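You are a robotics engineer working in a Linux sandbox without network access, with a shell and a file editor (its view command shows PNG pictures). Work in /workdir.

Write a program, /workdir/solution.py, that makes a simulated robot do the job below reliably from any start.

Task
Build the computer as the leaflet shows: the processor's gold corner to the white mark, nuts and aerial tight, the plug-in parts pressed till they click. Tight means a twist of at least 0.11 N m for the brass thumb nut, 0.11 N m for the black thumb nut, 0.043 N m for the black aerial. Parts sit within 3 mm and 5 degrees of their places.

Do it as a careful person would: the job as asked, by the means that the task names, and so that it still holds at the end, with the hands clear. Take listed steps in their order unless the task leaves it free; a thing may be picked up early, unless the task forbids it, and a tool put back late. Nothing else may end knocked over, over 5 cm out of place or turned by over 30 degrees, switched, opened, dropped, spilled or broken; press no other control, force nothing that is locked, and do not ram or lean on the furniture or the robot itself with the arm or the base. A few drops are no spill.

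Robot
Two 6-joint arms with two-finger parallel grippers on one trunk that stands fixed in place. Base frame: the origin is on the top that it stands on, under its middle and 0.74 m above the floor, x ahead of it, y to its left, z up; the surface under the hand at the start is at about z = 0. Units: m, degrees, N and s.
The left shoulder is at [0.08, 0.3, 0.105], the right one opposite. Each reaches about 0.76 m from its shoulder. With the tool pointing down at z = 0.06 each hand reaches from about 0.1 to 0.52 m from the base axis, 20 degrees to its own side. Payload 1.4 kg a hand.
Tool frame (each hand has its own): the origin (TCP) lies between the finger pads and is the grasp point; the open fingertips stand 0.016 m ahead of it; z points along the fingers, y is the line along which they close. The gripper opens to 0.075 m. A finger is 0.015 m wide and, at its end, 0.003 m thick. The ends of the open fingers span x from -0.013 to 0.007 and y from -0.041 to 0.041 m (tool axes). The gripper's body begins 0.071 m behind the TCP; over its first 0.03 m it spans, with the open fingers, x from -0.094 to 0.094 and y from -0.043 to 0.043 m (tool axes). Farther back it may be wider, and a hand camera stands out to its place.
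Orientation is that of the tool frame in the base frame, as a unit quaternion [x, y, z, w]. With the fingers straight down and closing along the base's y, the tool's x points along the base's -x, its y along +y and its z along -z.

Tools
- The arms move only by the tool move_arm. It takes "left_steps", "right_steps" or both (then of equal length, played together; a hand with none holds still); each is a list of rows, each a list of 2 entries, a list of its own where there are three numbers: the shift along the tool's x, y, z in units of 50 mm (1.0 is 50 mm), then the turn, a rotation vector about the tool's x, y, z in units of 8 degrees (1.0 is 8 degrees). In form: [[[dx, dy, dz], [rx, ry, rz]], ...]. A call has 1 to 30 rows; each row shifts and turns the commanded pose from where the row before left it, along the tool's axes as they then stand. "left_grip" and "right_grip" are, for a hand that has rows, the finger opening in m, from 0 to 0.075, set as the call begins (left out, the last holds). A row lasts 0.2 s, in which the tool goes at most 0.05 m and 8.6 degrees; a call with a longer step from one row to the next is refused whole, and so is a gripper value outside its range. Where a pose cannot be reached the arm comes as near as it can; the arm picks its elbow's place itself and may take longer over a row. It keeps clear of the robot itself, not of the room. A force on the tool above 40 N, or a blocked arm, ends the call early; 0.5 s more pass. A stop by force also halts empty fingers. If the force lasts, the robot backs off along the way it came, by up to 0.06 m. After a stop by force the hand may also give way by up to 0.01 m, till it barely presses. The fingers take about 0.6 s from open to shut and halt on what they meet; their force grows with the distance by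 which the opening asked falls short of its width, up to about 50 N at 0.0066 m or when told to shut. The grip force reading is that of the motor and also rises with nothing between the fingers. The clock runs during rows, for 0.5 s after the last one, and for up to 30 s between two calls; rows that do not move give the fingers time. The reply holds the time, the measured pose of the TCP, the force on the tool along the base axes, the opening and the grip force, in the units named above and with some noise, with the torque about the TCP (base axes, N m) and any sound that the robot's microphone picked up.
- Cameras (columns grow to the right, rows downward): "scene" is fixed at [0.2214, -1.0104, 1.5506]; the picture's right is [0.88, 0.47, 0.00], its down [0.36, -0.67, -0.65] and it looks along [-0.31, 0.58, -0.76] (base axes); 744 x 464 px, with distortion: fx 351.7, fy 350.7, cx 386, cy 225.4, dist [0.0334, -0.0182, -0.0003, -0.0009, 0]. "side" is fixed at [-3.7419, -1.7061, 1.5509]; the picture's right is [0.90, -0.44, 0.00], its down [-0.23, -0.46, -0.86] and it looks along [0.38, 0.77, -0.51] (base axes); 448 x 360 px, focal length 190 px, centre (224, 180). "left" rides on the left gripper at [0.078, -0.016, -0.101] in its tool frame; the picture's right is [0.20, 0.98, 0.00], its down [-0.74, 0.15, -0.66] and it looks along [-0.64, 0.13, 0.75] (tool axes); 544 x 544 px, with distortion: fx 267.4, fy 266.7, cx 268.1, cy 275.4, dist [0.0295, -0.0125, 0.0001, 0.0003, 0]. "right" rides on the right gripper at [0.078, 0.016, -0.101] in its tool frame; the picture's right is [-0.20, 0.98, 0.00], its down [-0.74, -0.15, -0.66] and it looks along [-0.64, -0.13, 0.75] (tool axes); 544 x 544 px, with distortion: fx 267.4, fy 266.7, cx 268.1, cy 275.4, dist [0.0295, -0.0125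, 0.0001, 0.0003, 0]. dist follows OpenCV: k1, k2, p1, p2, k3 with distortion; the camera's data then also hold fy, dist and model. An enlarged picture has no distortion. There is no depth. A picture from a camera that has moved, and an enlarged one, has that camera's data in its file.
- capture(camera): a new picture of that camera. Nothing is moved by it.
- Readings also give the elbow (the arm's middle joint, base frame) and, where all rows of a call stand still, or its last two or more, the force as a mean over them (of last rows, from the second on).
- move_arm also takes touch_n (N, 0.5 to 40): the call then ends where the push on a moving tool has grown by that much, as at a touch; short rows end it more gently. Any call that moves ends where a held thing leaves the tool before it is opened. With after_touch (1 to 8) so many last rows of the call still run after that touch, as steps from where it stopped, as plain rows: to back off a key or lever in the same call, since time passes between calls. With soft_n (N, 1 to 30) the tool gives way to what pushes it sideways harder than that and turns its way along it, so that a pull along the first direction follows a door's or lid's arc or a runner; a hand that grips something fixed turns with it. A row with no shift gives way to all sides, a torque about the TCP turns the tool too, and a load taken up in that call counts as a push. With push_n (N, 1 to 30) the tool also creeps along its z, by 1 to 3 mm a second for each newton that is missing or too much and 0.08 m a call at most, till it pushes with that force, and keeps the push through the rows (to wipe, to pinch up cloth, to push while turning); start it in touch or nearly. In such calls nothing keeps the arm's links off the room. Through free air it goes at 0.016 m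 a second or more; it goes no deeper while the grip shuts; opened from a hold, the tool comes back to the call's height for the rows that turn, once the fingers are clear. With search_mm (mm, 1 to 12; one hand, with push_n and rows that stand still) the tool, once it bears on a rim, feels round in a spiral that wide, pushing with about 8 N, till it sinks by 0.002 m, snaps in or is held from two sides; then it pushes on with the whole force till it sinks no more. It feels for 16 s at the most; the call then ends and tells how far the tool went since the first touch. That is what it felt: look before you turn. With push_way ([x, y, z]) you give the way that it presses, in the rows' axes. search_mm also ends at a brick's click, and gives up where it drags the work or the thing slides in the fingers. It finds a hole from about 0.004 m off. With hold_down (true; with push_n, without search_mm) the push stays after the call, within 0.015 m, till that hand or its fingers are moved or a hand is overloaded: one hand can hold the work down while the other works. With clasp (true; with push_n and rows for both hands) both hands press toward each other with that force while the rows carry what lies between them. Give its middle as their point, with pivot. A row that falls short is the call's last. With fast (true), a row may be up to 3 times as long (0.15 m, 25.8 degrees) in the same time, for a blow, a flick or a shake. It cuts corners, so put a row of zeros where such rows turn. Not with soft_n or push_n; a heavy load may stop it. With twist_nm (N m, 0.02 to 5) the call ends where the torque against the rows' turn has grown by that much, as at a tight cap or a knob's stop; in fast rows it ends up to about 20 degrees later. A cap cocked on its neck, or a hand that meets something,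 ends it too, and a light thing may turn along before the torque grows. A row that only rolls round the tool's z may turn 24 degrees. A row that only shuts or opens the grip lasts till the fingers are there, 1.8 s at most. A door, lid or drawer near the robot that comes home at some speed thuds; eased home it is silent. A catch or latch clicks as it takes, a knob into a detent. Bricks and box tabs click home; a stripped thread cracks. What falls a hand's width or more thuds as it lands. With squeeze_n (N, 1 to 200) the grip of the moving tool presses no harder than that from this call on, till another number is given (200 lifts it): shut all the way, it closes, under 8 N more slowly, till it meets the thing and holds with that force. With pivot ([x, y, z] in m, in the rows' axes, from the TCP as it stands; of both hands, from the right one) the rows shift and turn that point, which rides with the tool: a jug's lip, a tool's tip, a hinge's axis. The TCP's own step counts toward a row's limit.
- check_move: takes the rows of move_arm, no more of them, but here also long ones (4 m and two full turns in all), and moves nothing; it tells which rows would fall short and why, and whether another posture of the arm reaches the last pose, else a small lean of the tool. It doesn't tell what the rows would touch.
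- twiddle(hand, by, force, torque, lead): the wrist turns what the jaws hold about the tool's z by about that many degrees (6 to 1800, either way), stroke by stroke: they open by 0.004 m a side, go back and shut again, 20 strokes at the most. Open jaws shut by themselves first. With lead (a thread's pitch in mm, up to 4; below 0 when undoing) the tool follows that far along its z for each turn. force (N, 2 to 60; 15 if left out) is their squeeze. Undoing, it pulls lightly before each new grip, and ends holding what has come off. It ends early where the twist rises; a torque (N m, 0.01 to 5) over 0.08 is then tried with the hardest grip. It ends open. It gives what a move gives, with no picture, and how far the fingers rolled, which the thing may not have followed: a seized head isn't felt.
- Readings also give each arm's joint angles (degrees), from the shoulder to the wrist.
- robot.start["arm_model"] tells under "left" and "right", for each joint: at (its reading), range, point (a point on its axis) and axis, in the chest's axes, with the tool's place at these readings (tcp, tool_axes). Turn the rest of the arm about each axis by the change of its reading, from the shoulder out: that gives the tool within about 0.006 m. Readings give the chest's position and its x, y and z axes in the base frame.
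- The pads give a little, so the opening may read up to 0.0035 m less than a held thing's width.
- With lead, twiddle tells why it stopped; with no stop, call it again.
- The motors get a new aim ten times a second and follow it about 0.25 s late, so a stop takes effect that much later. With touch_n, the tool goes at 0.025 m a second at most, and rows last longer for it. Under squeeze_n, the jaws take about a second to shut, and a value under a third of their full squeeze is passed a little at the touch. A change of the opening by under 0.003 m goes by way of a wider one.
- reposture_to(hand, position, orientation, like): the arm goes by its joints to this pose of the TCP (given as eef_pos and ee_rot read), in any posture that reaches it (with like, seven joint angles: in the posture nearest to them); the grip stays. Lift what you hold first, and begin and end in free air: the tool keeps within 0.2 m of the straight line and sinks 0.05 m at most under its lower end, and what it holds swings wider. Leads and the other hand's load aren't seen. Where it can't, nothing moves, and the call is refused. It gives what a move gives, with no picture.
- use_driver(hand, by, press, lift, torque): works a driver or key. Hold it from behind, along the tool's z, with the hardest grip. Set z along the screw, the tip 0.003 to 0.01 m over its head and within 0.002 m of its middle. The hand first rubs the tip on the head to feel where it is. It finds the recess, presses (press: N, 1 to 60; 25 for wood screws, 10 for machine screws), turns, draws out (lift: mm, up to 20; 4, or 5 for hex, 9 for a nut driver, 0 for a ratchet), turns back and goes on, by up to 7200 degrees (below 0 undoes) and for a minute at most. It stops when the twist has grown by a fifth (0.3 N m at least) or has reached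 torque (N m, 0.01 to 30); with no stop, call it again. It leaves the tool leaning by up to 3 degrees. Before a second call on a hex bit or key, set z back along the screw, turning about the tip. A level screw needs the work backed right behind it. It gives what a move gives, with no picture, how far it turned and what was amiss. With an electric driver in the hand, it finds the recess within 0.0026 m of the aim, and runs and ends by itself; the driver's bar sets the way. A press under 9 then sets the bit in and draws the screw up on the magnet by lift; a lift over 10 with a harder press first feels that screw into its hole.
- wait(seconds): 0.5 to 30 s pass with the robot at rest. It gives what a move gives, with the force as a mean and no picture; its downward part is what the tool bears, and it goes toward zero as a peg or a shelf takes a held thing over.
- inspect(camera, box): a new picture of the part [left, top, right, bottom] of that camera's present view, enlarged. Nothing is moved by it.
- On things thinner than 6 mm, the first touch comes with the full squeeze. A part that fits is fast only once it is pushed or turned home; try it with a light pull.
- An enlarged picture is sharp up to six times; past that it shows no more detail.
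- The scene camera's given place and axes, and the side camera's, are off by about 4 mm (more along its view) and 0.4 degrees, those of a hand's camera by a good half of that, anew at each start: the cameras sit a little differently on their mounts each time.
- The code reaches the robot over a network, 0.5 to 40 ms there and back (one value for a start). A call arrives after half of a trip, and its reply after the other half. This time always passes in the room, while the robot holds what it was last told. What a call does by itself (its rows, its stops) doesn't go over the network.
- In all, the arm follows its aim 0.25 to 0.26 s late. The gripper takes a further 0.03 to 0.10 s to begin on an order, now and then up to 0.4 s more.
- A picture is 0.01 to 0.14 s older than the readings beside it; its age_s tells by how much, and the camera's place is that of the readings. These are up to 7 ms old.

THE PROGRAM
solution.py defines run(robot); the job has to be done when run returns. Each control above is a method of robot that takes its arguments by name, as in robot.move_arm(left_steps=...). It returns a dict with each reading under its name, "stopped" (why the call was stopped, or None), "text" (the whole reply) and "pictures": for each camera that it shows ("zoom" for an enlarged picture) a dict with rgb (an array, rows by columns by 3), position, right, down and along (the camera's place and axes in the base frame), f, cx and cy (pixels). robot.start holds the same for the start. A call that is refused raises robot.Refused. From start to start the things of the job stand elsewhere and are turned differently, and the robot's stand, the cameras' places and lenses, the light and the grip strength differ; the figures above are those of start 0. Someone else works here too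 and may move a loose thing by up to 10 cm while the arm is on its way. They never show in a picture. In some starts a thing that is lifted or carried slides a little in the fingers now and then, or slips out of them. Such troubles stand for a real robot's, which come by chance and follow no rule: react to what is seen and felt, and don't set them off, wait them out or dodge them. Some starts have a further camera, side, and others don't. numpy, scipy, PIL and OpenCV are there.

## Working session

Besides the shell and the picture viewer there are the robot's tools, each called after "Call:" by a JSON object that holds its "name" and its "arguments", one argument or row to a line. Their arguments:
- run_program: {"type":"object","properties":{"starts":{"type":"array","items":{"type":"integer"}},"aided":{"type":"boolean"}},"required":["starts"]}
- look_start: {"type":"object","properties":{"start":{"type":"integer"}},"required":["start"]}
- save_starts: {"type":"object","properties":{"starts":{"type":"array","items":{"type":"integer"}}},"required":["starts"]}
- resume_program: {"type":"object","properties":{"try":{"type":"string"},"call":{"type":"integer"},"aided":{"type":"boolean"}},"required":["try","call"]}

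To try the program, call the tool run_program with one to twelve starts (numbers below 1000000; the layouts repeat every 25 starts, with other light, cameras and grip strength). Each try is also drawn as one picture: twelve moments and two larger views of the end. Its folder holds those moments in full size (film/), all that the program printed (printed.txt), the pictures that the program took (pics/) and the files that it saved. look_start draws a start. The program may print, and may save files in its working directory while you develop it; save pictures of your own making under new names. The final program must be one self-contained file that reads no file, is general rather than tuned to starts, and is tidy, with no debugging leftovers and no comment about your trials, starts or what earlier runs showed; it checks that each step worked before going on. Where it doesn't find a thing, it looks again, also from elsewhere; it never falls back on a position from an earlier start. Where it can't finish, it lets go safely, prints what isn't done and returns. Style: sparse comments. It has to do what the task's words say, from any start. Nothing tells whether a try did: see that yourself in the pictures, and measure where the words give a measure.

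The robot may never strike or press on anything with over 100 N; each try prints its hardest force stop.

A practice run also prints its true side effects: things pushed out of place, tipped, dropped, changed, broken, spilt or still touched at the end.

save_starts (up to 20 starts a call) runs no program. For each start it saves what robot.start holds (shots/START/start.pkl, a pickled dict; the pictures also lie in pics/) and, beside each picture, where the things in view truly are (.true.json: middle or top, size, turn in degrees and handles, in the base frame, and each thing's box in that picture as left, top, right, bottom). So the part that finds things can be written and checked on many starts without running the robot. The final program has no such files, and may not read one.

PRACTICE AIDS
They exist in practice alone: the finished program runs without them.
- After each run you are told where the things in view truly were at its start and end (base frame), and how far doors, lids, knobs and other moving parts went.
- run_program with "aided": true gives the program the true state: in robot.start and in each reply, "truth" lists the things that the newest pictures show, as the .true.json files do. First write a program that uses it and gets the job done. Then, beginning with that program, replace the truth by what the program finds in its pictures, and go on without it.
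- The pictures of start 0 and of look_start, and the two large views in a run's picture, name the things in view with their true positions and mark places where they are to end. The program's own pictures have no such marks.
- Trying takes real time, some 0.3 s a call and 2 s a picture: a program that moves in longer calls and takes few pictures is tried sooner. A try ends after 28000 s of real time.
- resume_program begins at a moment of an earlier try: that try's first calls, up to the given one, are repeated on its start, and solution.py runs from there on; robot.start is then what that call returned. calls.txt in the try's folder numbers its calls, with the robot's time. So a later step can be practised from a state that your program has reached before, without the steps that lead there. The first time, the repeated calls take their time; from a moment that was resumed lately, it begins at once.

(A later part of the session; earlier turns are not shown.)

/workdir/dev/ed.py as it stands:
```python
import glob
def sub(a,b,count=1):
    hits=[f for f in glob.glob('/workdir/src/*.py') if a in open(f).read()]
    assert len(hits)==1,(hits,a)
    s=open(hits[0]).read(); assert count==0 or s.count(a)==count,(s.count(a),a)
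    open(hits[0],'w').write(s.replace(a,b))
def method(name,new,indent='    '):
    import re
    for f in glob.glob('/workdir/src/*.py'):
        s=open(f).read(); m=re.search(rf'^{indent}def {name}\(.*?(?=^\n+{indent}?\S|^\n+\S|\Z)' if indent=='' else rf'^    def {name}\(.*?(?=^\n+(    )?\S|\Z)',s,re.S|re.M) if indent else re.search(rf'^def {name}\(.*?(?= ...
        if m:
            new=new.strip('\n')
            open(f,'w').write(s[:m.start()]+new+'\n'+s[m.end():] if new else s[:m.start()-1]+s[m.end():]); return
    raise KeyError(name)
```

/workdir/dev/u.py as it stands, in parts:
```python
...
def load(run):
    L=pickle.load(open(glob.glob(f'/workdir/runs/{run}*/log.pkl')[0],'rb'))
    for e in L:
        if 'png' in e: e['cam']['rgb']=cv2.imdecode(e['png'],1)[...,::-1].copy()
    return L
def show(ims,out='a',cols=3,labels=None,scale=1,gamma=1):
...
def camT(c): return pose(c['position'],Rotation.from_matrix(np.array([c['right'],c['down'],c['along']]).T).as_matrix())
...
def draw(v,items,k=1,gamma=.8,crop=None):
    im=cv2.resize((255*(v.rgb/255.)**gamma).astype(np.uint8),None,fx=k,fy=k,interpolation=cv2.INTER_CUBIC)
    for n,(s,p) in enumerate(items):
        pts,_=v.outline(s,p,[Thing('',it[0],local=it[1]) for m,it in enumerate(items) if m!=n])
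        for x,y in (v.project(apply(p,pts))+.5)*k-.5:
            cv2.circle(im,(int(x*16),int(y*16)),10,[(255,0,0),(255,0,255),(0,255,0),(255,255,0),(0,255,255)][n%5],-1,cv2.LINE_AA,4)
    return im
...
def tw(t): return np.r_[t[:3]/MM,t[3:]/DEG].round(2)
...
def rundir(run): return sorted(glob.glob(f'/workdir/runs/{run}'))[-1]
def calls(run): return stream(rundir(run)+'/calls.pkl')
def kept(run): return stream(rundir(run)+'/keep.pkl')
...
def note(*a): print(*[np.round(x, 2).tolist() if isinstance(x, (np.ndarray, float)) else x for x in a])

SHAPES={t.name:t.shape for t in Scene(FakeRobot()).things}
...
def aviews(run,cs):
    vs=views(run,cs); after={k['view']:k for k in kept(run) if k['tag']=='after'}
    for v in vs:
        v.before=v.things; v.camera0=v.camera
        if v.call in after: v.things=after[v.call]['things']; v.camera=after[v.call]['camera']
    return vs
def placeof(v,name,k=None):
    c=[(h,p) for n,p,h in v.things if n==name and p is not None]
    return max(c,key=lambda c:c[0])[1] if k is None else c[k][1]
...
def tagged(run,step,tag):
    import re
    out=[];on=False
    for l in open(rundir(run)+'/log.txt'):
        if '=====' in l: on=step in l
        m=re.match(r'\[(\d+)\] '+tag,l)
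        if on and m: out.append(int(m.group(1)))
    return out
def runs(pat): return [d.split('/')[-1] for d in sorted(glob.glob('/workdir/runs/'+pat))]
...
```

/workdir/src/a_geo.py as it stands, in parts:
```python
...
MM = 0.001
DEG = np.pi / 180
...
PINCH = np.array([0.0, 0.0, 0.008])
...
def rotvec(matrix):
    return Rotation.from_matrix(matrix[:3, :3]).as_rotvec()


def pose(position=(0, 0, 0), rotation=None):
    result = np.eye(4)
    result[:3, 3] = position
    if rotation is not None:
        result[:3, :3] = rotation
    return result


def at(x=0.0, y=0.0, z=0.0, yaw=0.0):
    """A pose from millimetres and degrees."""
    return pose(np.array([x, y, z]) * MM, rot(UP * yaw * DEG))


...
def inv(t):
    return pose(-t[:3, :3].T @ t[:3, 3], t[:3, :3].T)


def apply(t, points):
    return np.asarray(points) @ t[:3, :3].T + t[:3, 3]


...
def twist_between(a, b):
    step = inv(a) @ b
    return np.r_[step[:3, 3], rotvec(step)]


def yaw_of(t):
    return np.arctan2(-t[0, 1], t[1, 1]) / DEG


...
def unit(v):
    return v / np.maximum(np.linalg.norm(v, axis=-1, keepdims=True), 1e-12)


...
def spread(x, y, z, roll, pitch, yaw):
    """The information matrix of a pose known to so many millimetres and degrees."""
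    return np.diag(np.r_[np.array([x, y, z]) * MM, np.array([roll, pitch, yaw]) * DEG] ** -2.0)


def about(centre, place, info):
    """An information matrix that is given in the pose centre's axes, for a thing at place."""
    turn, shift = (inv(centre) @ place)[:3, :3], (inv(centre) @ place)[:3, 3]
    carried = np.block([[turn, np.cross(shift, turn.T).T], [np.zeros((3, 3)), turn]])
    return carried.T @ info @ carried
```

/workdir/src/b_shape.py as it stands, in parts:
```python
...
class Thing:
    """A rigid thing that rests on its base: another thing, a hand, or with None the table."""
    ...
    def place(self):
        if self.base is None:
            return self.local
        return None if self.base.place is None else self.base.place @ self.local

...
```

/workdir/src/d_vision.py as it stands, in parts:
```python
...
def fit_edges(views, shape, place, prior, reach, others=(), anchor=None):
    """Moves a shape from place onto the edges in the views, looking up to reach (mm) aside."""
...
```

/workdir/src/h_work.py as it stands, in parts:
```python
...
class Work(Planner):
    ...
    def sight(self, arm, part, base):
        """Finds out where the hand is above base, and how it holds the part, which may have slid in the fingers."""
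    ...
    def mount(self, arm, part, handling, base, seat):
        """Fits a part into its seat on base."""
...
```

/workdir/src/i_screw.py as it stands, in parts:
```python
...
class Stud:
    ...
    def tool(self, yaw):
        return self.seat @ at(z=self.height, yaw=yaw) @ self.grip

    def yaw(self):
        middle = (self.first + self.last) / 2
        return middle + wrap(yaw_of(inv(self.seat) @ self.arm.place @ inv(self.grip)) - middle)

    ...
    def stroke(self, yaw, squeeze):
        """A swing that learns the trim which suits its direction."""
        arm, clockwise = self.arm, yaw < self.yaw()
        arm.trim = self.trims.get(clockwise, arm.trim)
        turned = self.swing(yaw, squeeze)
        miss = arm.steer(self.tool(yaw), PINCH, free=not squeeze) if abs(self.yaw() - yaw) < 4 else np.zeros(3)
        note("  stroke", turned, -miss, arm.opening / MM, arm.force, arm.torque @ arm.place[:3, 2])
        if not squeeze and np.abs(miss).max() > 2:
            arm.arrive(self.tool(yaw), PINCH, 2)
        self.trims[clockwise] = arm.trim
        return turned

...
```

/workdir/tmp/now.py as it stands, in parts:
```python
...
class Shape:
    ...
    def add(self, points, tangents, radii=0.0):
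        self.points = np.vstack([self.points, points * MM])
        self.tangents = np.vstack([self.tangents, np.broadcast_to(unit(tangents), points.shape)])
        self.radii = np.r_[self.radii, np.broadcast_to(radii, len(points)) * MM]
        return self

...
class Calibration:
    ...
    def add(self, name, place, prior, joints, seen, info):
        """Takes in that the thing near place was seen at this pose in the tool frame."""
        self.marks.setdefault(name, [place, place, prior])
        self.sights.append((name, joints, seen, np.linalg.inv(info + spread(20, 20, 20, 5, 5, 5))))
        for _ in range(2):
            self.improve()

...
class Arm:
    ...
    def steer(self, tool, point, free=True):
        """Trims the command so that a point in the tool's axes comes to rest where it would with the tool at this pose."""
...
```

```bash
cd /workdir && ./py <<'E'
from ed import *
sub('''        miss = arm.steer(self.tool(yaw), PINCH, free=not squeeze) if abs(self.yaw() - yaw) < 4 else np.zeros(3)
        note("  stroke", turned, -miss, arm.opening / MM, arm.force, arm.torque @ arm.place[:3, 2])
        if not squeeze and np.abs(miss).max() > 2:
''','''        note("  stroke", turned, (apply(arm.place, PINCH) - apply(self.tool(yaw), PINCH)) / MM, arm.opening / MM, arm.force, arm.torque @ arm.place[:3, 2])
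        if not squeeze and abs(self.yaw() - yaw) < 4 and np.abs(arm.steer(self.tool(yaw), PINCH)).max() > 2:
''')
sub('"""A swing that learns the trim which suits its direction."""','"""A swing with the trim that suits its direction, which is learnt while the fingers are open."""')
E
cat > dev/t_sight.py <<'E'
from u import *
import re,sys
out=[]
for r in runs(sys.argv[1]):
    cs=tagged(r,'','held'); ks={k['call'] for k in kept(r) if k['tag']=='view'}
    VS={v.call:v for v in aviews(r,[c for x in cs for c in (x-1,x) if c in ks])}; last=None
    for c in cs:
        vs=[VS[x] for x in (c-1,c) if x in VS]; v=vs[-1]
        name,P0=[(n,p) for n,p,h in v.before if h][0]; tool0=v.camera0@inv(v.mount); tool=v.camera@inv(v.mount)
        if last is None or last[0]!=name or c-last[1]>45: grasp=inv(tool0)@P0
        last=name,c
        if name=='network card' and r<'025': continue
        for w in vs: w.camera=v.camera
        P=tool@grasp; S=SHAPES[name]; others=[Thing(n,SHAPES[n],local=p) for n,p,h in v.things if p is not None and not h and n in SHAPES and n!='robot']
        pinch=tool@pose(PINCH); depth=np.r_[unit(PINCH-v.mount[:3,3]),0,0,0]/(0.12*MM)
        lev=at(*pinch[:3,3]/MM,yaw_of(pinch))
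        F=[fit_edges(vs,S,P,about(f,P,pr),re,others) for f,pr,re in ((pinch,spread(1,.3,1,.1,.1,.3)+np.outer(depth,depth),4),(lev,spread(.7,.3,6,.1,.3,.3),12),(pinch,spread(5,.3,5,.3,6,.3),12))]
        t=[t for t in v.truth or [] if all(w in t['name'] for w in name.split())]
        t=min(t,key=lambda t:np.linalg.norm(t['centre'][:2]-P[:2,3]),default=None)
        out.append((r,c,name,[f.merit for f in F],[tw(twist_between(P,f.place)) for f in F],t and (t['foot_top_z'][0]*1000-P[2,3]*1000,t['tilt'])))
pickle.dump(out,open('/workdir/tmp/sight.pkl','wb'))
E
cd dev && OMP_NUM_THREADS=1 python t_sight.py '022*' && cd .. && ./py <<'E'
O=pickle.load(open('/workdir/tmp/sight.pkl','rb'))
for n in sorted({o[2] for o in O}):
    A=[o for o in O if o[2]==n]; m=np.array([o[3] for o in A]); z=np.array([o[4][1][2] for o in A]); tz=np.array([o[5][0] for o in A if o[5]])
    print(n,len(A),'tight',np.percentile(m[:,0],[0,50]).round(2),'vert+',np.percentile(m[:,1]-m[:,0],[50,90,100]).round(2),'dz',np.percentile(z,[0,50,100]).round(1),'gen+',np.percentile(m[:,2]-m[:,0],[50,90,100]).round(2),'true dz',np.percentile(tz,[0,50,100]).round(1) if len(tz) else '')
for o in O:
    if max(o[3][1]-.07,o[3][2]-.14)>o[3][0]: print(o[0][9:],o[1],o[2],np.round(o[3],2),o[4][1][:3].round(1),o[4][2].round(1),o[5] and np.round(o[5],1))
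E
cat tmp/p0.txt
```

```text
aerial 16 tight [0.75 0.79] vert+ [-0.    0.01  0.02] dz [-0.8  0.2  0.6] gen+ [-0.    0.01  0.03] true dz [-0.9  0.2  1.1]
black nut 41 tight [0.35 0.56] vert+ [0.12 0.18 0.29] dz [0.7 1.  1.9] gen+ [0.14 0.2  0.29] true dz [-1.2  0.1  1.9]
boot stick 17 tight [0.65 0.77] vert+ [0.   0.05 0.12] dz [0.4 0.8 5.2] gen+ [0.01 0.06 0.12] true dz [-0.8 -0.   1. ]
brass nut 52 tight [0.63 0.83] vert+ [0.03 0.22 0.24] dz [0.6 1.2 1.5] gen+ [0.08 0.22 0.29] true dz [-0.7  0.8  1.7]
disk 36 tight [0.49 0.87] vert+ [0.09 0.16 0.44] dz [-6.8  0.9  3.8] gen+ [0.09 0.22 0.44] true dz [-5.8  1.3  4.8]
fan 18 tight [0.64 0.7 ] vert+ [0.   0.02 0.05] dz [-0.8 -0.4 -0.1] gen+ [0.   0.02 0.05] true dz [-2.2 -1.1 -0.3]
heat sink 20 tight [0.57 0.66] vert+ [0.   0.02 0.04] dz [-0.   0.3  0.7] gen+ [0.01 0.02 0.03] true dz [-1.1 -0.5  0.5]
main board 27 tight [0.51 0.78] vert+ [0.01 0.25 0.28] dz [-3.9  0.   0.6] gen+ [0.01 0.25 0.26] true dz [-7.2 -2.2 -0.8]
memory stick 42 tight [0.17 0.42] vert+ [0.08 0.21 0.32] dz [-33.9   4.6   7.8] gen+ [0.19 0.42 0.53] true dz [-2.4 -0.2  1.2]
power supply 20 tight [0.34 0.51] vert+ [0.28 0.41 0.44] dz [1.3 1.7 2.3] gen+ [0.28 0.41 0.44] true dz [-2.3 -1.   0.6]
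processor 22 tight [0.55 0.59] vert+ [0.1  0.14 0.16] dz [-0.2  0.7  1.4] gen+ [0.13 0.17 0.2 ] true dz [-0.2  0.9  1.8]
2 131 brass nut [0.63 0.87 0.92] [-1.9 -0.   0.8] [-3.2  0.2  1.8  0.1  2.2 -0. ] [0.5 2. ]
2 135 brass nut [0.64 0.87 0.93] [-1.8 -0.   0.8] [-3.3  0.2  1.9  0.1  2.3 -0. ] [0.9 2. ]
2 173 brass nut [0.63 0.84 0.89] [-1.9 -0.   0.9] [-3.4  0.2  2.   0.1  2.3 -0. ] [0. 2.]
2 548 black nut [0.46 0.63 0.65] [-2.5  0.2  0.9] [-3.2  0.2  1.2 -0.1  0.4 -0. ] [0.1 1. ]
2 552 black nut [0.46 0.62 0.63] [-2.5  0.2  0.9] [-3.3  0.2  1.2 -0.   0.4 -0. ] [-0.5  1. ]
2 676 black nut [0.47 0.53 0.63] [-1.9 -0.1  1. ] [-3.5  0.2  2.   0.1  0.8  0. ] [0.3 1. ]
2 803 power supply [0.43 0.83 0.83] [-1.3  0.2  2. ] [-1.3  0.2  2.   0.  -0.  -0.1] [0.6 0. ]
2 807 power supply [0.34 0.73 0.72] [-1.4  0.2  2. ] [-1.4  0.3  2.1  0.2  0.  -0.1] [-1.2  0. ]
2 928 memory stick [0.23 0.37 0.7 ] [ -2.4   1.  -25. ] [-4.6  0.8  2.9  0.7  8.5 -0.1] [-0.8  1. ]
2 932 memory stick [0.29 0.42 0.4 ] [ -2.6   1.4 -23.2] [ -5.1   1.3 -23.9  -0.2   7.6  -0.3] [0.2 1. ]
2 972 disk [0.84 0.95 0.95] [ 0.3 -0.1  1.1] [ 0.3 -0.1  1.1 -0.1 -0.8  0.1] [0.8 1. ]
2 976 disk [0.87 0.96 0.96] [ 0.3 -0.1  1. ] [ 0.3 -0.1  1.1 -0.1 -0.7  0.1] [0.9 0. ]
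26 328 processor [0.59 0.59 0.75] [-0.2 -0.2  1.3] [ 1.1  0.4 -0.  -0.5 -1.5  0.3] [0.5 0. ]
26 332 processor [0.64 0.72 0.77] [0.6 0.3 0.5] [ 1.1  0.4 -0.2 -0.4 -1.5  0.3] [0.5 0. ]
26 457 black nut [0.64 0.74 0.76] [-1.8  0.3  0.9] [-2.4  0.3  1.2 -0.   0.7 -0. ] [-1.2  2. ]
26 461 black nut [0.66 0.77 0.77] [-1.8  0.2  0.9] [-2.4  0.3  1.2 -0.   0.7 -0. ] [-1.  1.]
26 588 black nut [0.5  0.63 0.64] [-0.8  0.2  1.4] [-1.1  0.3  1.6  0.1  0.7 -0. ] [-0.4  1. ]
26 592 black nut [0.5  0.62 0.62] [-0.8  0.2  1.4] [-1.2  0.3  1.7  0.1  0.7 -0. ] [0.2 1. ]
26 712 power supply [0.62 0.75 0.75] [-0.3  0.1  1.6] [-0.3 -0.1  1.6 -0.4  0.9 -0.4] [0.6 0. ]
26 716 power supply [0.62 0.74 0.74] [-0.3  0.1  1.6] [-0.3 -0.1  1.6 -0.3  0.9 -0.4] [0.5 0. ]
26 816 memory stick [0.4  0.55 0.49] [-2.   1.5  6.4] [-2.1  1.4  4.9  0.8  0.8 -0.2] [-0.3  1. ]
26 896 disk [0.89 0.98 0.99] [0.7 0.1 0.9] [ 0.7  0.1  1.   0.1 -0.9  0.2] [0.9 1. ]
26 900 disk [0.87 0.98 0.98] [0.7 0.1 0.9] [ 0.7  0.1  0.9  0.1 -0.9  0.2] [1.1 1. ]
26 941 disk [0.87 0.96 0.96] [ 0.9 -0.2  0.7] [ 0.9 -0.2  0.8 -0.2 -0.8  0.2] [0.6 1. ]
26 945 disk [0.88 0.97 0.97] [ 0.9 -0.2  0.7] [ 0.9 -0.2  0.8 -0.2 -0.8  0.2] [0.7 1. ]
26 1024 boot stick [0.7  0.78 0.76] [-1.   0.3  0.8] [-2.2  0.2  0.7  0.   4.8 -0.2] [-0.1  1. ]
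31 134 brass nut [0.74 0.81 0.89] [-1.2  0.1  1.1] [-2.2  0.2  1.8  0.   1.2  0. ] [0.8 1. ]
31 347 processor [0.55 0.69 0.74] [0.7 0.2 0.5] [ 1.2  0.4 -0.2 -0.6 -1.7  0.6] [1. 1.]
31 351 processor [0.6  0.71 0.76] [0.7 0.2 0.4] [ 1.3  0.4 -0.2 -0.6 -1.7  0.6] [0.8 1. ]
31 431 black nut [0.6  0.73 0.76] [-2.1  0.1  0.9] [-2.9  0.2  1.3 -0.   0.8 -0. ] [-0.1  1. ]
31 435 black nut [0.56 0.73 0.77] [-2.   0.1  0.9] [-3.   0.2  1.4 -0.   0.8 -0. ] [-0.3  1. ]
31 674 power supply [0.39 0.84 0.84] [-1.   0.1  2.3] [-1.   0.1  2.3 -0.1  0.3 -0.3] [-0.4  0. ]
31 678 power supply [0.36 0.75 0.75] [-0.9  0.1  2.3] [-1.   0.1  2.3 -0.1  0.3 -0.3] [-1.  0.]
31 782 memory stick [0.5  0.59 0.54] [-0.6  0.6  3.9] [-1.2  0.6  3.4  0.1  1.3 -0.2] [-0.1  1. ]
31 819 memory stick [0.24 0.48 0.41] [ -1.8   1.6 -24. ] [  7.    1.1 -25.   -0.1  -5.5  -0.4] [-0.  1.]
31 823 memory stick [0.27 0.44 0.71] [ -4.4   1.2 -33.9] [ -7.7   0.6 -31.   -0.1   7.9   0.1] [0.3 1. ]
31 864 disk [0.89 0.97 0.97] [0.6 0.2 0.9] [ 0.6  0.3  1.   0.2 -0.6  0.1] [0.8 1. ]
31 868 disk [0.88 0.97 0.97] [0.6 0.2 0.9] [ 0.6  0.3  1.   0.2 -0.6  0.1] [1.3 0. ]
31 909 disk [0.86 0.96 0.96] [2.  0.  2.2] [ 2.   0.   2.2  0.  -0.8  0.1] [2.7 1. ]
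31 913 disk [0.85 0.94 0.94] [2.  0.  2.2] [ 2.   0.   2.2  0.  -0.7  0.1] [2.6 1. ]
31 1102 boot stick [0.65 0.76 0.77] [-0.7  0.1  0.8] [-1.8  0.   0.5 -0.1  5.6 -0.3] [-0.1  1. ]
34 373 processor [0.58 0.68 0.71] [0.5 0.  0.6] [ 0.9  0.1  0.2  0.1 -1.4 -0.3] [0.6 1. ]
34 377 processor [0.57 0.66 0.71] [0.7 0.1 0.4] [ 1.   0.2  0.1  0.3 -1.4 -0.2] [0.8 1. ]
34 458 black nut [0.64 0.73 0.75] [-1.2  0.3  0.9] [-1.6  0.4  1.1  0.1  0.4 -0. ] [-1.1  1. ]
34 462 black nut [0.65 0.72 0.73] [-1.2  0.2  0.9] [-1.6  0.3  1.1 -0.   0.4 -0. ] [-1.  1.]
38 90 main board [0.51 0.76 0.75] [-0.2 -0.2 -3.8] [-0.2 -0.2 -3.8 -0.9 -0.2  0.1] [-7.2  1. ]
38 93 main board [0.51 0.79 0.78] [-0.2 -0.2 -3.9] [-0.2 -0.2 -3.9 -0.9 -0.1  0.1] [-7.  1.]
38 127 main board [0.51 0.77 0.76] [-0.2 -0.2 -3.8] [-0.2 -0.2 -3.8 -0.9 -0.1  0.1] [-5.8  1. ]
38 161 main board [0.57 0.76 0.76] [-0.3 -0.2 -3.5] [-0.3 -0.2 -3.5 -0.7  0.2  0.1] [-5.6  1. ]
38 195 main board [0.53 0.77 0.77] [-0.3 -0.2 -3.5] [-0.3 -0.2 -3.6 -0.9  0.2  0.1] [-6.2  1. ]
38 237 brass nut [0.85 0.92 0.92] [-0.7  0.   1.4] [-1.   0.1  1.6  0.1  0.5 -0. ] [1.1 0. ]
38 330 brass nut [0.79 0.92 0.92] [-1.5  0.1  0.9] [-1.9  0.1  1.2 -0.   0.8  0. ] [1.4 1. ]
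38 334 brass nut [0.86 0.94 0.94] [-1.5  0.1  0.9] [-1.8  0.1  1.2  0.   0.7  0. ] [1.2 1. ]
38 506 black nut [0.49 0.72 0.76] [-2.5  0.1  0.9] [-3.   0.2  1.2 -0.1  0.1  0. ] [0.3 2. ]
38 510 black nut [0.46 0.65 0.66] [-2.4  0.1  0.9] [-3.   0.2  1.2  0.   0.1  0. ] [-0.  1.]
38 645 black nut [0.63 0.72 0.71] [-1.   0.   1.3] [-1.4  0.1  1.5 -0.   0.6  0. ] [1.7 0. ]
38 752 power supply [0.6  0.71 0.71] [-1.   0.1  1.6] [-1.   0.1  1.6 -0.  -0.2  0.1] [-1.1  1. ]
38 844 memory stick [0.52 0.59 0.57] [-1.1  0.6  4.5] [-1.9  0.5  3.7  0.   1.6 -0.2] [0.4 1. ]
38 848 memory stick [0.53 0.62 0.63] [-1.1  0.6  4.4] [-1.2  0.6  4.8 -0.1  0.1 -0. ] [0.1 1. ]
38 886 memory stick [0.42 0.41 0.7 ] [0.3 0.6 4.8] [-5.   0.3  0.8  0.4  8.6  0.1] [-1.  1.]
38 890 memory stick [0.41 0.38 0.67] [0.5 0.6 5. ] [-5.4  0.4  1.9  0.3  8.7  0. ] [-0.2  1. ]
38 930 disk [0.85 0.94 0.94] [-0.4 -0.1  1.3] [-0.4 -0.1  1.4 -0.  -0.9  0.1] [2.2 1. ]
38 934 disk [0.82 0.95 0.95] [-0.4 -0.1  1.3] [-0.4 -0.1  1.4 -0.  -0.9  0.1] [1.6 0. ]
38 975 disk [0.52 0.96 0.96] [ 0.9  0.2 -6.1] [ 0.9  0.3 -5.9  0.2 -1.9  0.1] [-5.  1.]
38 979 disk [0.49 0.68 0.87] [-1.   0.2 -6.8] [ 0.9  0.3 -5.8  0.2 -1.9  0.1] [-5.8  1. ]
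40 131 brass nut [0.71 0.86 0.87] [-1.2  0.1  1.3] [-1.6  0.2  1.6  0.   0.7 -0. ] [0.9 1. ]
40 135 brass nut [0.79 0.91 0.91] [-1.2  0.1  1.3] [-1.5  0.2  1.6  0.   0.6 -0. ] [1.1 1. ]
40 173 brass nut [0.83 0.93 0.93] [-1.3  0.1  1.4] [-1.5  0.2  1.6  0.1  0.3 -0. ] [0.4 1. ]
40 190 brass nut [0.69 0.93 0.91] [-1.3  0.1  1.5] [-1.5  0.2  1.7  0.1  0.2 -0. ] [1.4 1. ]
40 228 brass nut [0.71 0.91 0.92] [-1.3  0.1  1.5] [-1.4  0.2  1.7  0.1  0.1 -0. ] [0.6 1. ]
40 576 processor [0.57 0.68 0.68] [ 0.8 -0.   0.8] [ 1.2  0.1  0.3 -0.  -1.4 -0.1] [0.7 1. ]
40 580 processor [0.59 0.72 0.75] [0.9 0.  0.7] [ 1.3  0.1  0.2  0.  -1.4 -0.1] [1.6 1. ]
40 682 black nut [0.35 0.64 0.64] [-2.2  0.3  1.5] [-2.8  0.3  1.8  0.   0.  -0. ] [0. 1.]
40 686 black nut [0.37 0.6  0.6 ] [-2.1  0.3  1.5] [-2.8  0.4  1.8  0.1 -0.  -0. ] [0.1 0. ]
40 974 black nut [0.62 0.75 0.75] [-1.5  0.   1.2] [-2.   0.1  1.6  0.1  0.8  0. ] [1.4 1. ]
40 978 black nut [0.61 0.74 0.73] [-1.4  0.   1.2] [-1.8  0.1  1.5  0.2  0.7  0. ] [1.5 1. ]
40 1016 black nut [0.6  0.75 0.75] [-1.4  0.   1.2] [-1.8  0.1  1.5  0.1  0.6  0. ] [1. 1.]
40 1052 black nut [0.59 0.74 0.74] [-1.5  0.   1.2] [-1.8  0.1  1.5  0.1  0.5  0. ] [1.4 1. ]
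40 1086 black nut [0.59 0.76 0.76] [-1.5  0.   1.3] [-1.8  0.1  1.6  0.1  0.4  0. ] [1.3 1. ]
40 1221 power supply [0.73 0.83 0.82] [-0.5  0.1  1.7] [-0.5 -0.   1.7 -0.4  0.7 -0.3] [-2.3  1. ]
40 1225 power supply [0.62 0.75 0.75] [-0.3  0.1  1.7] [-0.3 -0.   1.7 -0.4  0.5 -0.3] [-2.  1.]
40 1312 memory stick [0.55 0.65 0.67] [-1.3  0.8  5. ] [-1.2  1.   6.  -0.  -1.   0.3] [-0.2  1. ]
40 1316 memory stick [0.53 0.61 0.54] [-1.3  1.   5. ] [ -4.1   1.7 -23.9  -0.2   3.8  -0.4] [0.1 1. ]
40 1353 memory stick [0.31 0.47 0.73] [-1.1  0.8  4.8] [-6.7  0.7  2.3  0.4  8.2 -0.1] [-1.4  1. ]
40 1357 memory stick [0.24 0.54 0.6 ] [ -3.5   0.8 -26.3] [  6.9   0.5 -29.5  -0.    6.4   0.2] [-0.3  1. ]
40 1383 memory stick [0.17 0.42 0.7 ] [-1.   1.2  6.8] [-7.3  0.8  3.6  0.4  8.9  0. ] [-2.1  2. ]
40 1406 memory stick [0.22 0.43 0.71] [-1.   1.4  7.8] [-7.9  0.9  4.   0.4  9.8 -0. ] [-2.4  2. ]
40 1452 disk [0.87 0.96 0.96] [-0.   0.3  0.6] [-0.1  0.4  0.7  0.3 -0.8  0.1] [0.7 0. ]
40 1500 disk [0.87 0.97 0.97] [0.8 0.2 1.1] [ 0.8  0.2  1.2  0.1 -1.1  0.1] [2.3 0. ]
42 132 brass nut [0.73 0.93 0.93] [-0.9  0.1  1.3] [-1.   0.1  1.4  0.  -0.1 -0. ] [0.3 1. ]
42 136 brass nut [0.72 0.95 0.94] [-0.9  0.1  1.3] [-1.   0.1  1.4  0.  -0.1 -0. ] [1. 0.]
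42 173 brass nut [0.68 0.9  0.91] [-1.   0.1  1.4] [-1.1  0.1  1.5  0.1 -0.1 -0. ] [1.2 0. ]
42 211 brass nut [0.73 0.94 0.94] [-0.9  0.1  1.3] [-1.   0.1  1.4  0.1 -0.1 -0. ] [0.9 0. ]
42 249 brass nut [0.72 0.94 0.94] [-0.9  0.1  1.3] [-1.   0.1  1.4  0.1 -0.1 -0. ] [0.4 1. ]
42 531 black nut [0.55 0.67 0.72] [-2.4  0.2  0.7] [-3.1  0.3  1.1  0.2  0.3 -0. ] [-0.  2.]
42 535 black nut [0.52 0.65 0.72] [-2.2  0.2  0.7] [-3.   0.3  1.   0.3  0.3 -0. ] [-0.5  2. ]
42 821 power supply [0.74 0.86 0.85] [-0.5  0.   1.8] [-0.5 -0.1  1.8 -0.3 -0.3 -0.2] [-1.1  0. ]
42 825 power supply [0.65 0.72 0.72] [-0.6  0.   1.7] [-0.6 -0.   1.7 -0.2 -0.2 -0.3] [0.2 0. ]
42 863 power supply [0.57 0.79 0.79] [1.  0.1 1.3] [ 1.   0.1  1.3  0.  -1.2  0.1] [-0.9  0. ]
42 867 power supply [0.5  0.72 0.72] [0.9 0.1 1.3] [ 0.9  0.1  1.3 -0.  -1.2  0. ] [-0.8  0. ]
42 946 memory stick [0.48 0.53 0.7 ] [-1.2  1.2  6. ] [ -0.2   0.9 -34.5  -0.1  -0.7  -0.2] [-0.3  1. ]
42 987 memory stick [0.29 0.44 0.57] [ -1.9   1.5 -24.5] [  4.7   1.1 -29.2  -0.2  10.5  -0.6] [0.6 1. ]
42 991 memory stick [0.25 0.58 0.65] [ -1.9   0.7 -29.4] [ -2.9   0.3 -32.8  -0.    5.6   0. ] [-0.  1.]
42 1025 memory stick [0.42 0.43 0.66] [0.8 0.7 5.1] [-3.8  0.6  2.5  0.4  8.1 -0.3] [-1.4  2. ]
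42 1059 memory stick [0.41 0.32 0.74] [ -3.6   2.  -22.4] [ -4.    0.5 -33.   -0.    3.6   0.1] [-1.1  2. ]
42 1100 memory stick [0.41 0.35 0.64] [ -5.3   1.8 -31.7] [ -4.6   0.7 -31.6  -0.    5.6   0.1] [-1.3  2. ]
42 1144 memory stick [0.39 0.43 0.69] [0.7 0.8 5.8] [-5.   0.7  3.7  0.4  8.9 -0.5] [-0.7  2. ]
42 1193 disk [0.86 0.96 0.95] [0.1 0.1 0.7] [ 0.1  0.1  0.8  0.1 -0.8 -0. ] [1.1 1. ]
42 1197 disk [0.86 0.95 0.96] [0.1 0.1 0.7] [ 0.1  0.1  0.8  0.1 -0.8 -0. ] [1.5 0. ]
42 1238 disk [0.87 0.96 0.97] [2.9 0.1 2.3] [ 2.9  0.2  2.4  0.1 -1.3  0. ] [2.9 1. ]
42 1242 disk [0.87 0.96 0.96] [3.  0.1 2.3] [ 3.   0.2  2.4  0.1 -1.4  0. ] [3. 0.]
44 428 black nut [0.58 0.71 0.73] [-1.7  0.2  1. ] [-2.2  0.3  1.3  0.   0.7 -0. ] [-0.6  1. ]
44 432 black nut [0.56 0.66 0.69] [-1.7  0.2  1. ] [-2.2  0.2  1.3  0.   0.7 -0. ] [-0.8  1. ]
44 558 black nut [0.56 0.67 0.69] [-0.8  0.2  1.9] [-1.2  0.3  2.1  0.2  0.9 -0. ] [0.7 1. ]
44 562 black nut [0.55 0.64 0.67] [-0.7  0.2  1.8] [-1.2  0.3  2.1  0.2  0.9 -0. ] [0. 1.]
44 692 power supply [0.45 0.84 0.84] [-1.7  0.   1.5] [-1.8 -0.   1.5 -0.2 -0.  -0.1] [-0.5  1. ]
44 696 power supply [0.42 0.82 0.82] [-1.8  0.1  1.6] [-1.8  0.   1.6 -0.2  0.  -0.1] [-1.3  0. ]
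44 815 memory stick [0.44 0.47 0.68] [0.7 0.9 6.1] [-4.8  0.6  2.2  0.5  8.9 -0.1] [-0.3  1. ]
44 819 memory stick [0.32 0.41 0.65] [0.7 0.8 5.8] [-4.5  0.6  1.9  0.4  9.1  0.1] [-0.7  1. ]
44 861 disk [0.88 0.96 0.96] [0.3 0.1 1.2] [ 0.3  0.1  1.3  0.1 -0.9  0.1] [1.2 1. ]
44 907 disk [0.83 0.92 0.92] [0.2 0.3 0.1] [ 0.1  0.4  0.2  0.3 -1.  -0.1] [0.1 1. ]
46 213 brass nut [0.74 0.91 0.93] [-1.3  0.1  1.2] [-2.4  0.2  2.  -0.   1.5  0. ] [1.2 1. ]
46 217 brass nut [0.74 0.93 0.93] [-1.3  0.1  1.2] [-2.1  0.2  1.8 -0.   1.3  0. ] [1. 1.]
46 318 processor [0.56 0.68 0.69] [1.3 0.1 1.4] [ 2.   0.3  0.6 -0.3 -1.6  0.3] [1.7 1. ]
46 322 processor [0.55 0.65 0.72] [1.4 0.2 1.3] [ 2.1  0.4  0.5 -0.3 -1.7  0.3] [1.3 0. ]
46 424 black nut [0.48 0.64 0.67] [-2.2  0.2  1.1] [-2.9  0.3  1.5 -0.1  0.6 -0. ] [0.4 0. ]
46 428 black nut [0.51 0.66 0.68] [-2.2  0.2  1.1] [-2.9  0.3  1.5 -0.1  0.6 -0. ] [-0.2  1. ]
46 667 power supply [0.46 0.82 0.82] [-1.7  0.2  1.5] [-1.7  0.2  1.5  0.   0.  -0.2] [-0.9  1. ]
46 671 power supply [0.52 0.84 0.84] [-1.7  0.2  1.6] [-1.7  0.2  1.6  0.1 -0.  -0.2] [-1.6  0. ]
46 765 memory stick [0.51 0.61 0.58] [-1.1  1.   5.4] [-1.8  0.9  4.3  0.4  1.4 -0.3] [0.5 1. ]
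46 769 memory stick [0.51 0.61 0.6 ] [-0.7  0.8  4.8] [-0.7  0.8  5.   0.1 -0.3 -0.1] [0.2 1. ]
46 807 memory stick [0.37 0.51 0.73] [-0.6  1.   5.6] [-4.7  0.7  1.4  0.3  7.6 -0.1] [-2.1  1. ]
46 811 memory stick [0.34 0.43 0.72] [-0.2  1.   5. ] [-4.9  0.7  1.5  0.4  7.8 -0.2] [-1.6  1. ]
46 851 disk [0.86 0.95 0.96] [ 0.2 -0.2  1.3] [ 0.2 -0.2  1.4 -0.2 -1.   0.2] [1.1 1. ]
46 855 disk [0.85 0.95 0.95] [ 0.2 -0.1  1.3] [ 0.2 -0.2  1.4 -0.2 -1.   0.2] [1.4 0. ]
46 900 disk [0.61 0.95 0.95] [0.2 0.  3.8] [ 0.2  0.   3.9  0.  -1.   0. ] [4.8 1. ]
46 904 disk [0.63 0.95 0.95] [0.2 0.  3.8] [ 0.2  0.1  3.9  0.  -1.   0. ] [4.5 1. ]
48 330 processor [0.58 0.74 0.76] [1.2 0.3 0.8] [ 1.7  0.3  0.3 -1.  -1.3  0.9] [0.3 2. ]
48 334 processor [0.56 0.7  0.73] [1.  0.3 1. ] [ 1.7  0.3  0.2 -1.  -1.3  0.9] [0.5 2. ]
48 395 processor [0.56 0.7  0.75] [-0.9  0.2 -0.1] [-0.5  0.2 -0.5 -1.1 -1.4  1.1] [-0.2  1. ]
48 399 processor [0.57 0.7  0.72] [-0.8  0.2 -0.2] [-0.4  0.2 -0.6 -1.  -1.4  1.1] [0.4 1. ]
48 478 black nut [0.56 0.71 0.73] [-1.3  0.2  0.9] [-1.7  0.3  1.1  0.   0.5 -0. ] [-0.6  2. ]
48 482 black nut [0.55 0.65 0.7 ] [-1.3  0.2  0.9] [-1.7  0.2  1.1 -0.1  0.6 -0. ] [-0.3  1. ]
48 712 power supply [0.35 0.78 0.77] [-1.7  0.1  1.8] [-1.7 -0.   1.8 -0.3 -0.1 -0.3] [-1.7  1. ]
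48 716 power supply [0.41 0.81 0.81] [-1.7  0.1  1.8] [-1.7  0.   1.8 -0.2 -0.1 -0.3] [-0.9  1. ]
48 801 memory stick [0.55 0.63 0.62] [-1.4  0.9  6.2] [-1.5  0.9  5.6  0.4  0.4 -0.2] [0.6 1. ]
48 805 memory stick [0.57 0.65 0.65] [-0.8  0.6  4.6] [-0.9  0.6  4.8 -0.1  0.1 -0. ] [1.2 0. ]
48 843 memory stick [0.21 0.4  0.54] [ -0.9   1.2 -22.1] [ -5.9   0.7 -28.6   0.   11.4  -0.4] [-0.9  1. ]
48 847 memory stick [0.23 0.29 0.6 ] [ -2.6   1.3 -23.3] [ -5.9   0.7 -29.3  -0.    9.5   0.2] [0.2 1. ]
48 891 disk [0.89 0.96 0.96] [0.6 0.2 0.9] [ 0.6  0.2  1.   0.2 -0.7  0.1] [1.3 1. ]
48 935 disk [0.85 0.95 0.95] [1.2 0.2 2.9] [ 1.2  0.3  3.   0.2 -1.1  0.1] [2.5 1. ]
48 939 disk [0.86 0.95 0.95] [1.2 0.2 2.9] [ 1.2  0.3  3.   0.2 -1.   0.1] [3.8 0. ]
```

```bash
cd /workdir && cat tmp/p0.txt | cut -c1-200; ./py <<'E'
ims=[]
for r,c in (('022_start44',819),('022_start48',805)):
    for v in aviews(r,[c]):
        P=placeof(v,'memory stick'); ims+= [draw(v,[],1)[::-1,::-1],draw(v,[(SHAPES['memory stick'],P)],1)[::-1,::-1]]; print(v.rgb.shape,v.focal)
show(ims,cols=2)
E
```

```text
/workdir/dev/t_plan.py:17: RuntimeWarning: invalid value encountered in arccos
  out.append(f"[{N[-1][2]:.0f}/{job.awkwardness(arm,part,grip,start,20):.0f}] {up(start)} w{grip.width:g} t{np.arccos(-T[2,2])/DEG:.0f}"+('' if end.final else f">{np.arccos(-(end.place@grip.tool)[2,2]
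(544, 544, 3) [695.8 695.8]
(544, 544, 3) [730.3 730.3]
```

View /workdir/tmp/a.png

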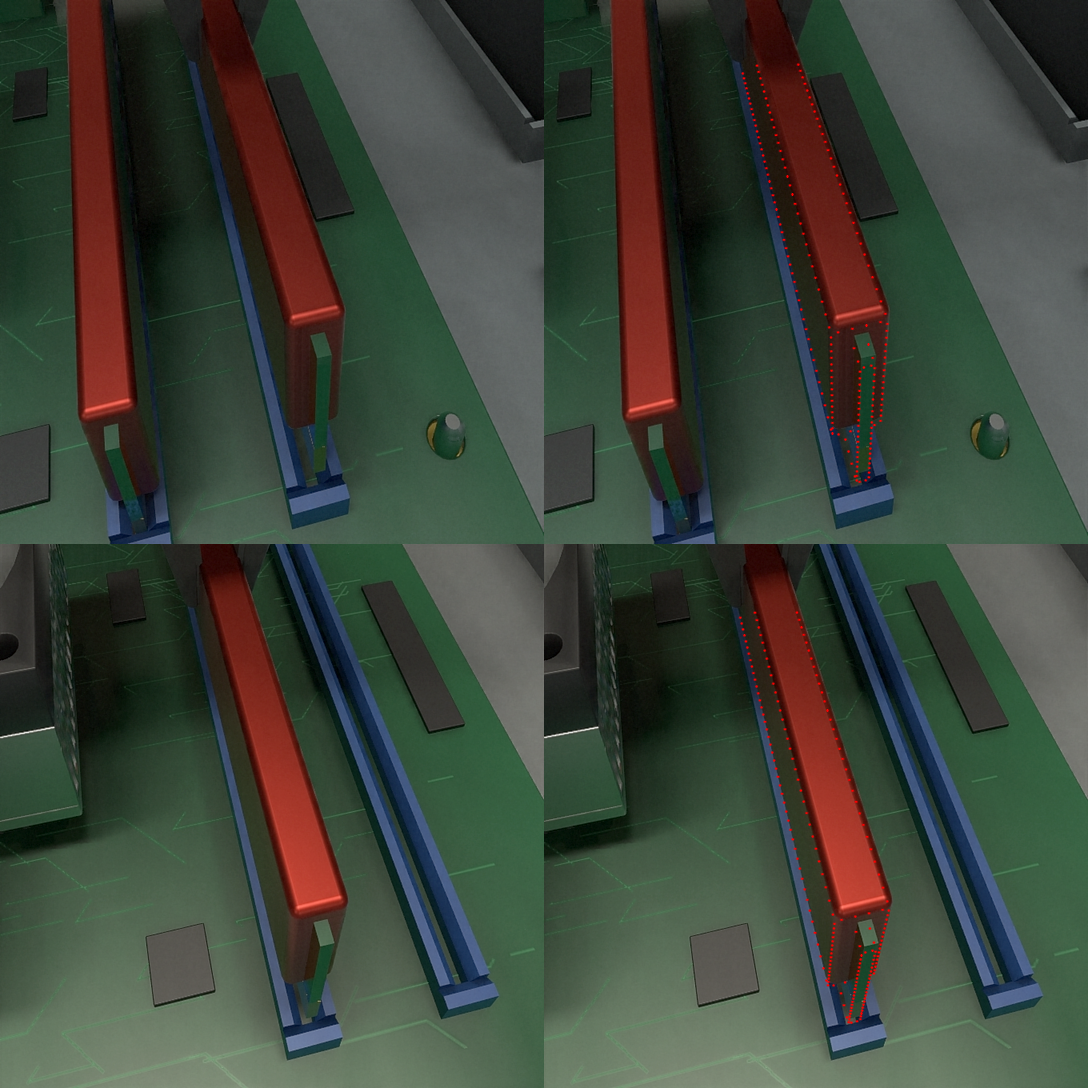

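```bash
cd /workdir && cat tmp/p0.txt | tail -n +3| cut -c1-200; ./py <<'E'
A={'left':[],'right':[]}; seen=set()
for r in runs('02[0-4]*'):
    if r[4:] in seen: continue
    seen.add(r[4:])
    with open(rundir(r)+'/calls.pkl','rb') as f: s=pickle.load(f)[3]
    K=[k for k in kept(r) if k['tag']=='view']
    for side in A:
        M=[k['mount'] for k in K if k['side']==side]
        if not M: continue
        T=pose(s[side+'_eef_pos'],Rotation.from_quat(s[side+'_ee_rot']).as_matrix()); N=inv(T)@camT(s['pictures'][side])
        d=(M[-1]-N)[:3,3]/MM; ray=unit(PINCH-N[:3,3])
        A[side].append(np.r_[d,d@ray,rotvec(M[-1][:3,:3]@N[:3,:3].T)/DEG,N[:3,3]/MM,M[-1][:3,3]/MM])
for s,a in A.items(): print(s,len(a),np.mean(a,0).round(2),'\n',np.std(a,0).round(2))
E
top -bn1 | head -12 | tail -6
```

```text
left 20 [   0.17   -0.17   -0.61   -0.61    0.19   -0.04   -0.19   78.13  -16.09 -100.48   78.3   -16.26 -101.09] 
 [1.87 1.29 1.88 2.24 0.13 0.06 0.1  0.43 0.41 0.14 1.67 1.26 1.88]
right 20 [   0.13    0.3    -0.62   -0.61   -0.2    -0.07    0.14   78.08   16.02 -100.13   78.21   16.31 -100.75] 
 [2.63 1.48 1.91 2.68 0.13 0.11 0.1  0.56 0.51 0.2  2.41 1.46 1.82]
  PID USER      PR  NI    VIRT    RES    SHR S  %CPU  %MEM     TIME+ COMMAND
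 8567 agent     20   0  521456 148216  50888 R 103.6   3.6   2:07.91 python3.13
    1 root      10 -10   68388  15148  10132 S   0.0   0.4   2:39.78 process_a+
    2 root      20   0       0      0      0 S   0.0   0.0   0:00.01 kthreadd
    3 root      20   0       0      0      0 S   0.0   0.0   0:00.00 pool_work+
    4 root       0 -20       0      0      0 I   0.0   0.0   0:00.00 kworker/R+
```

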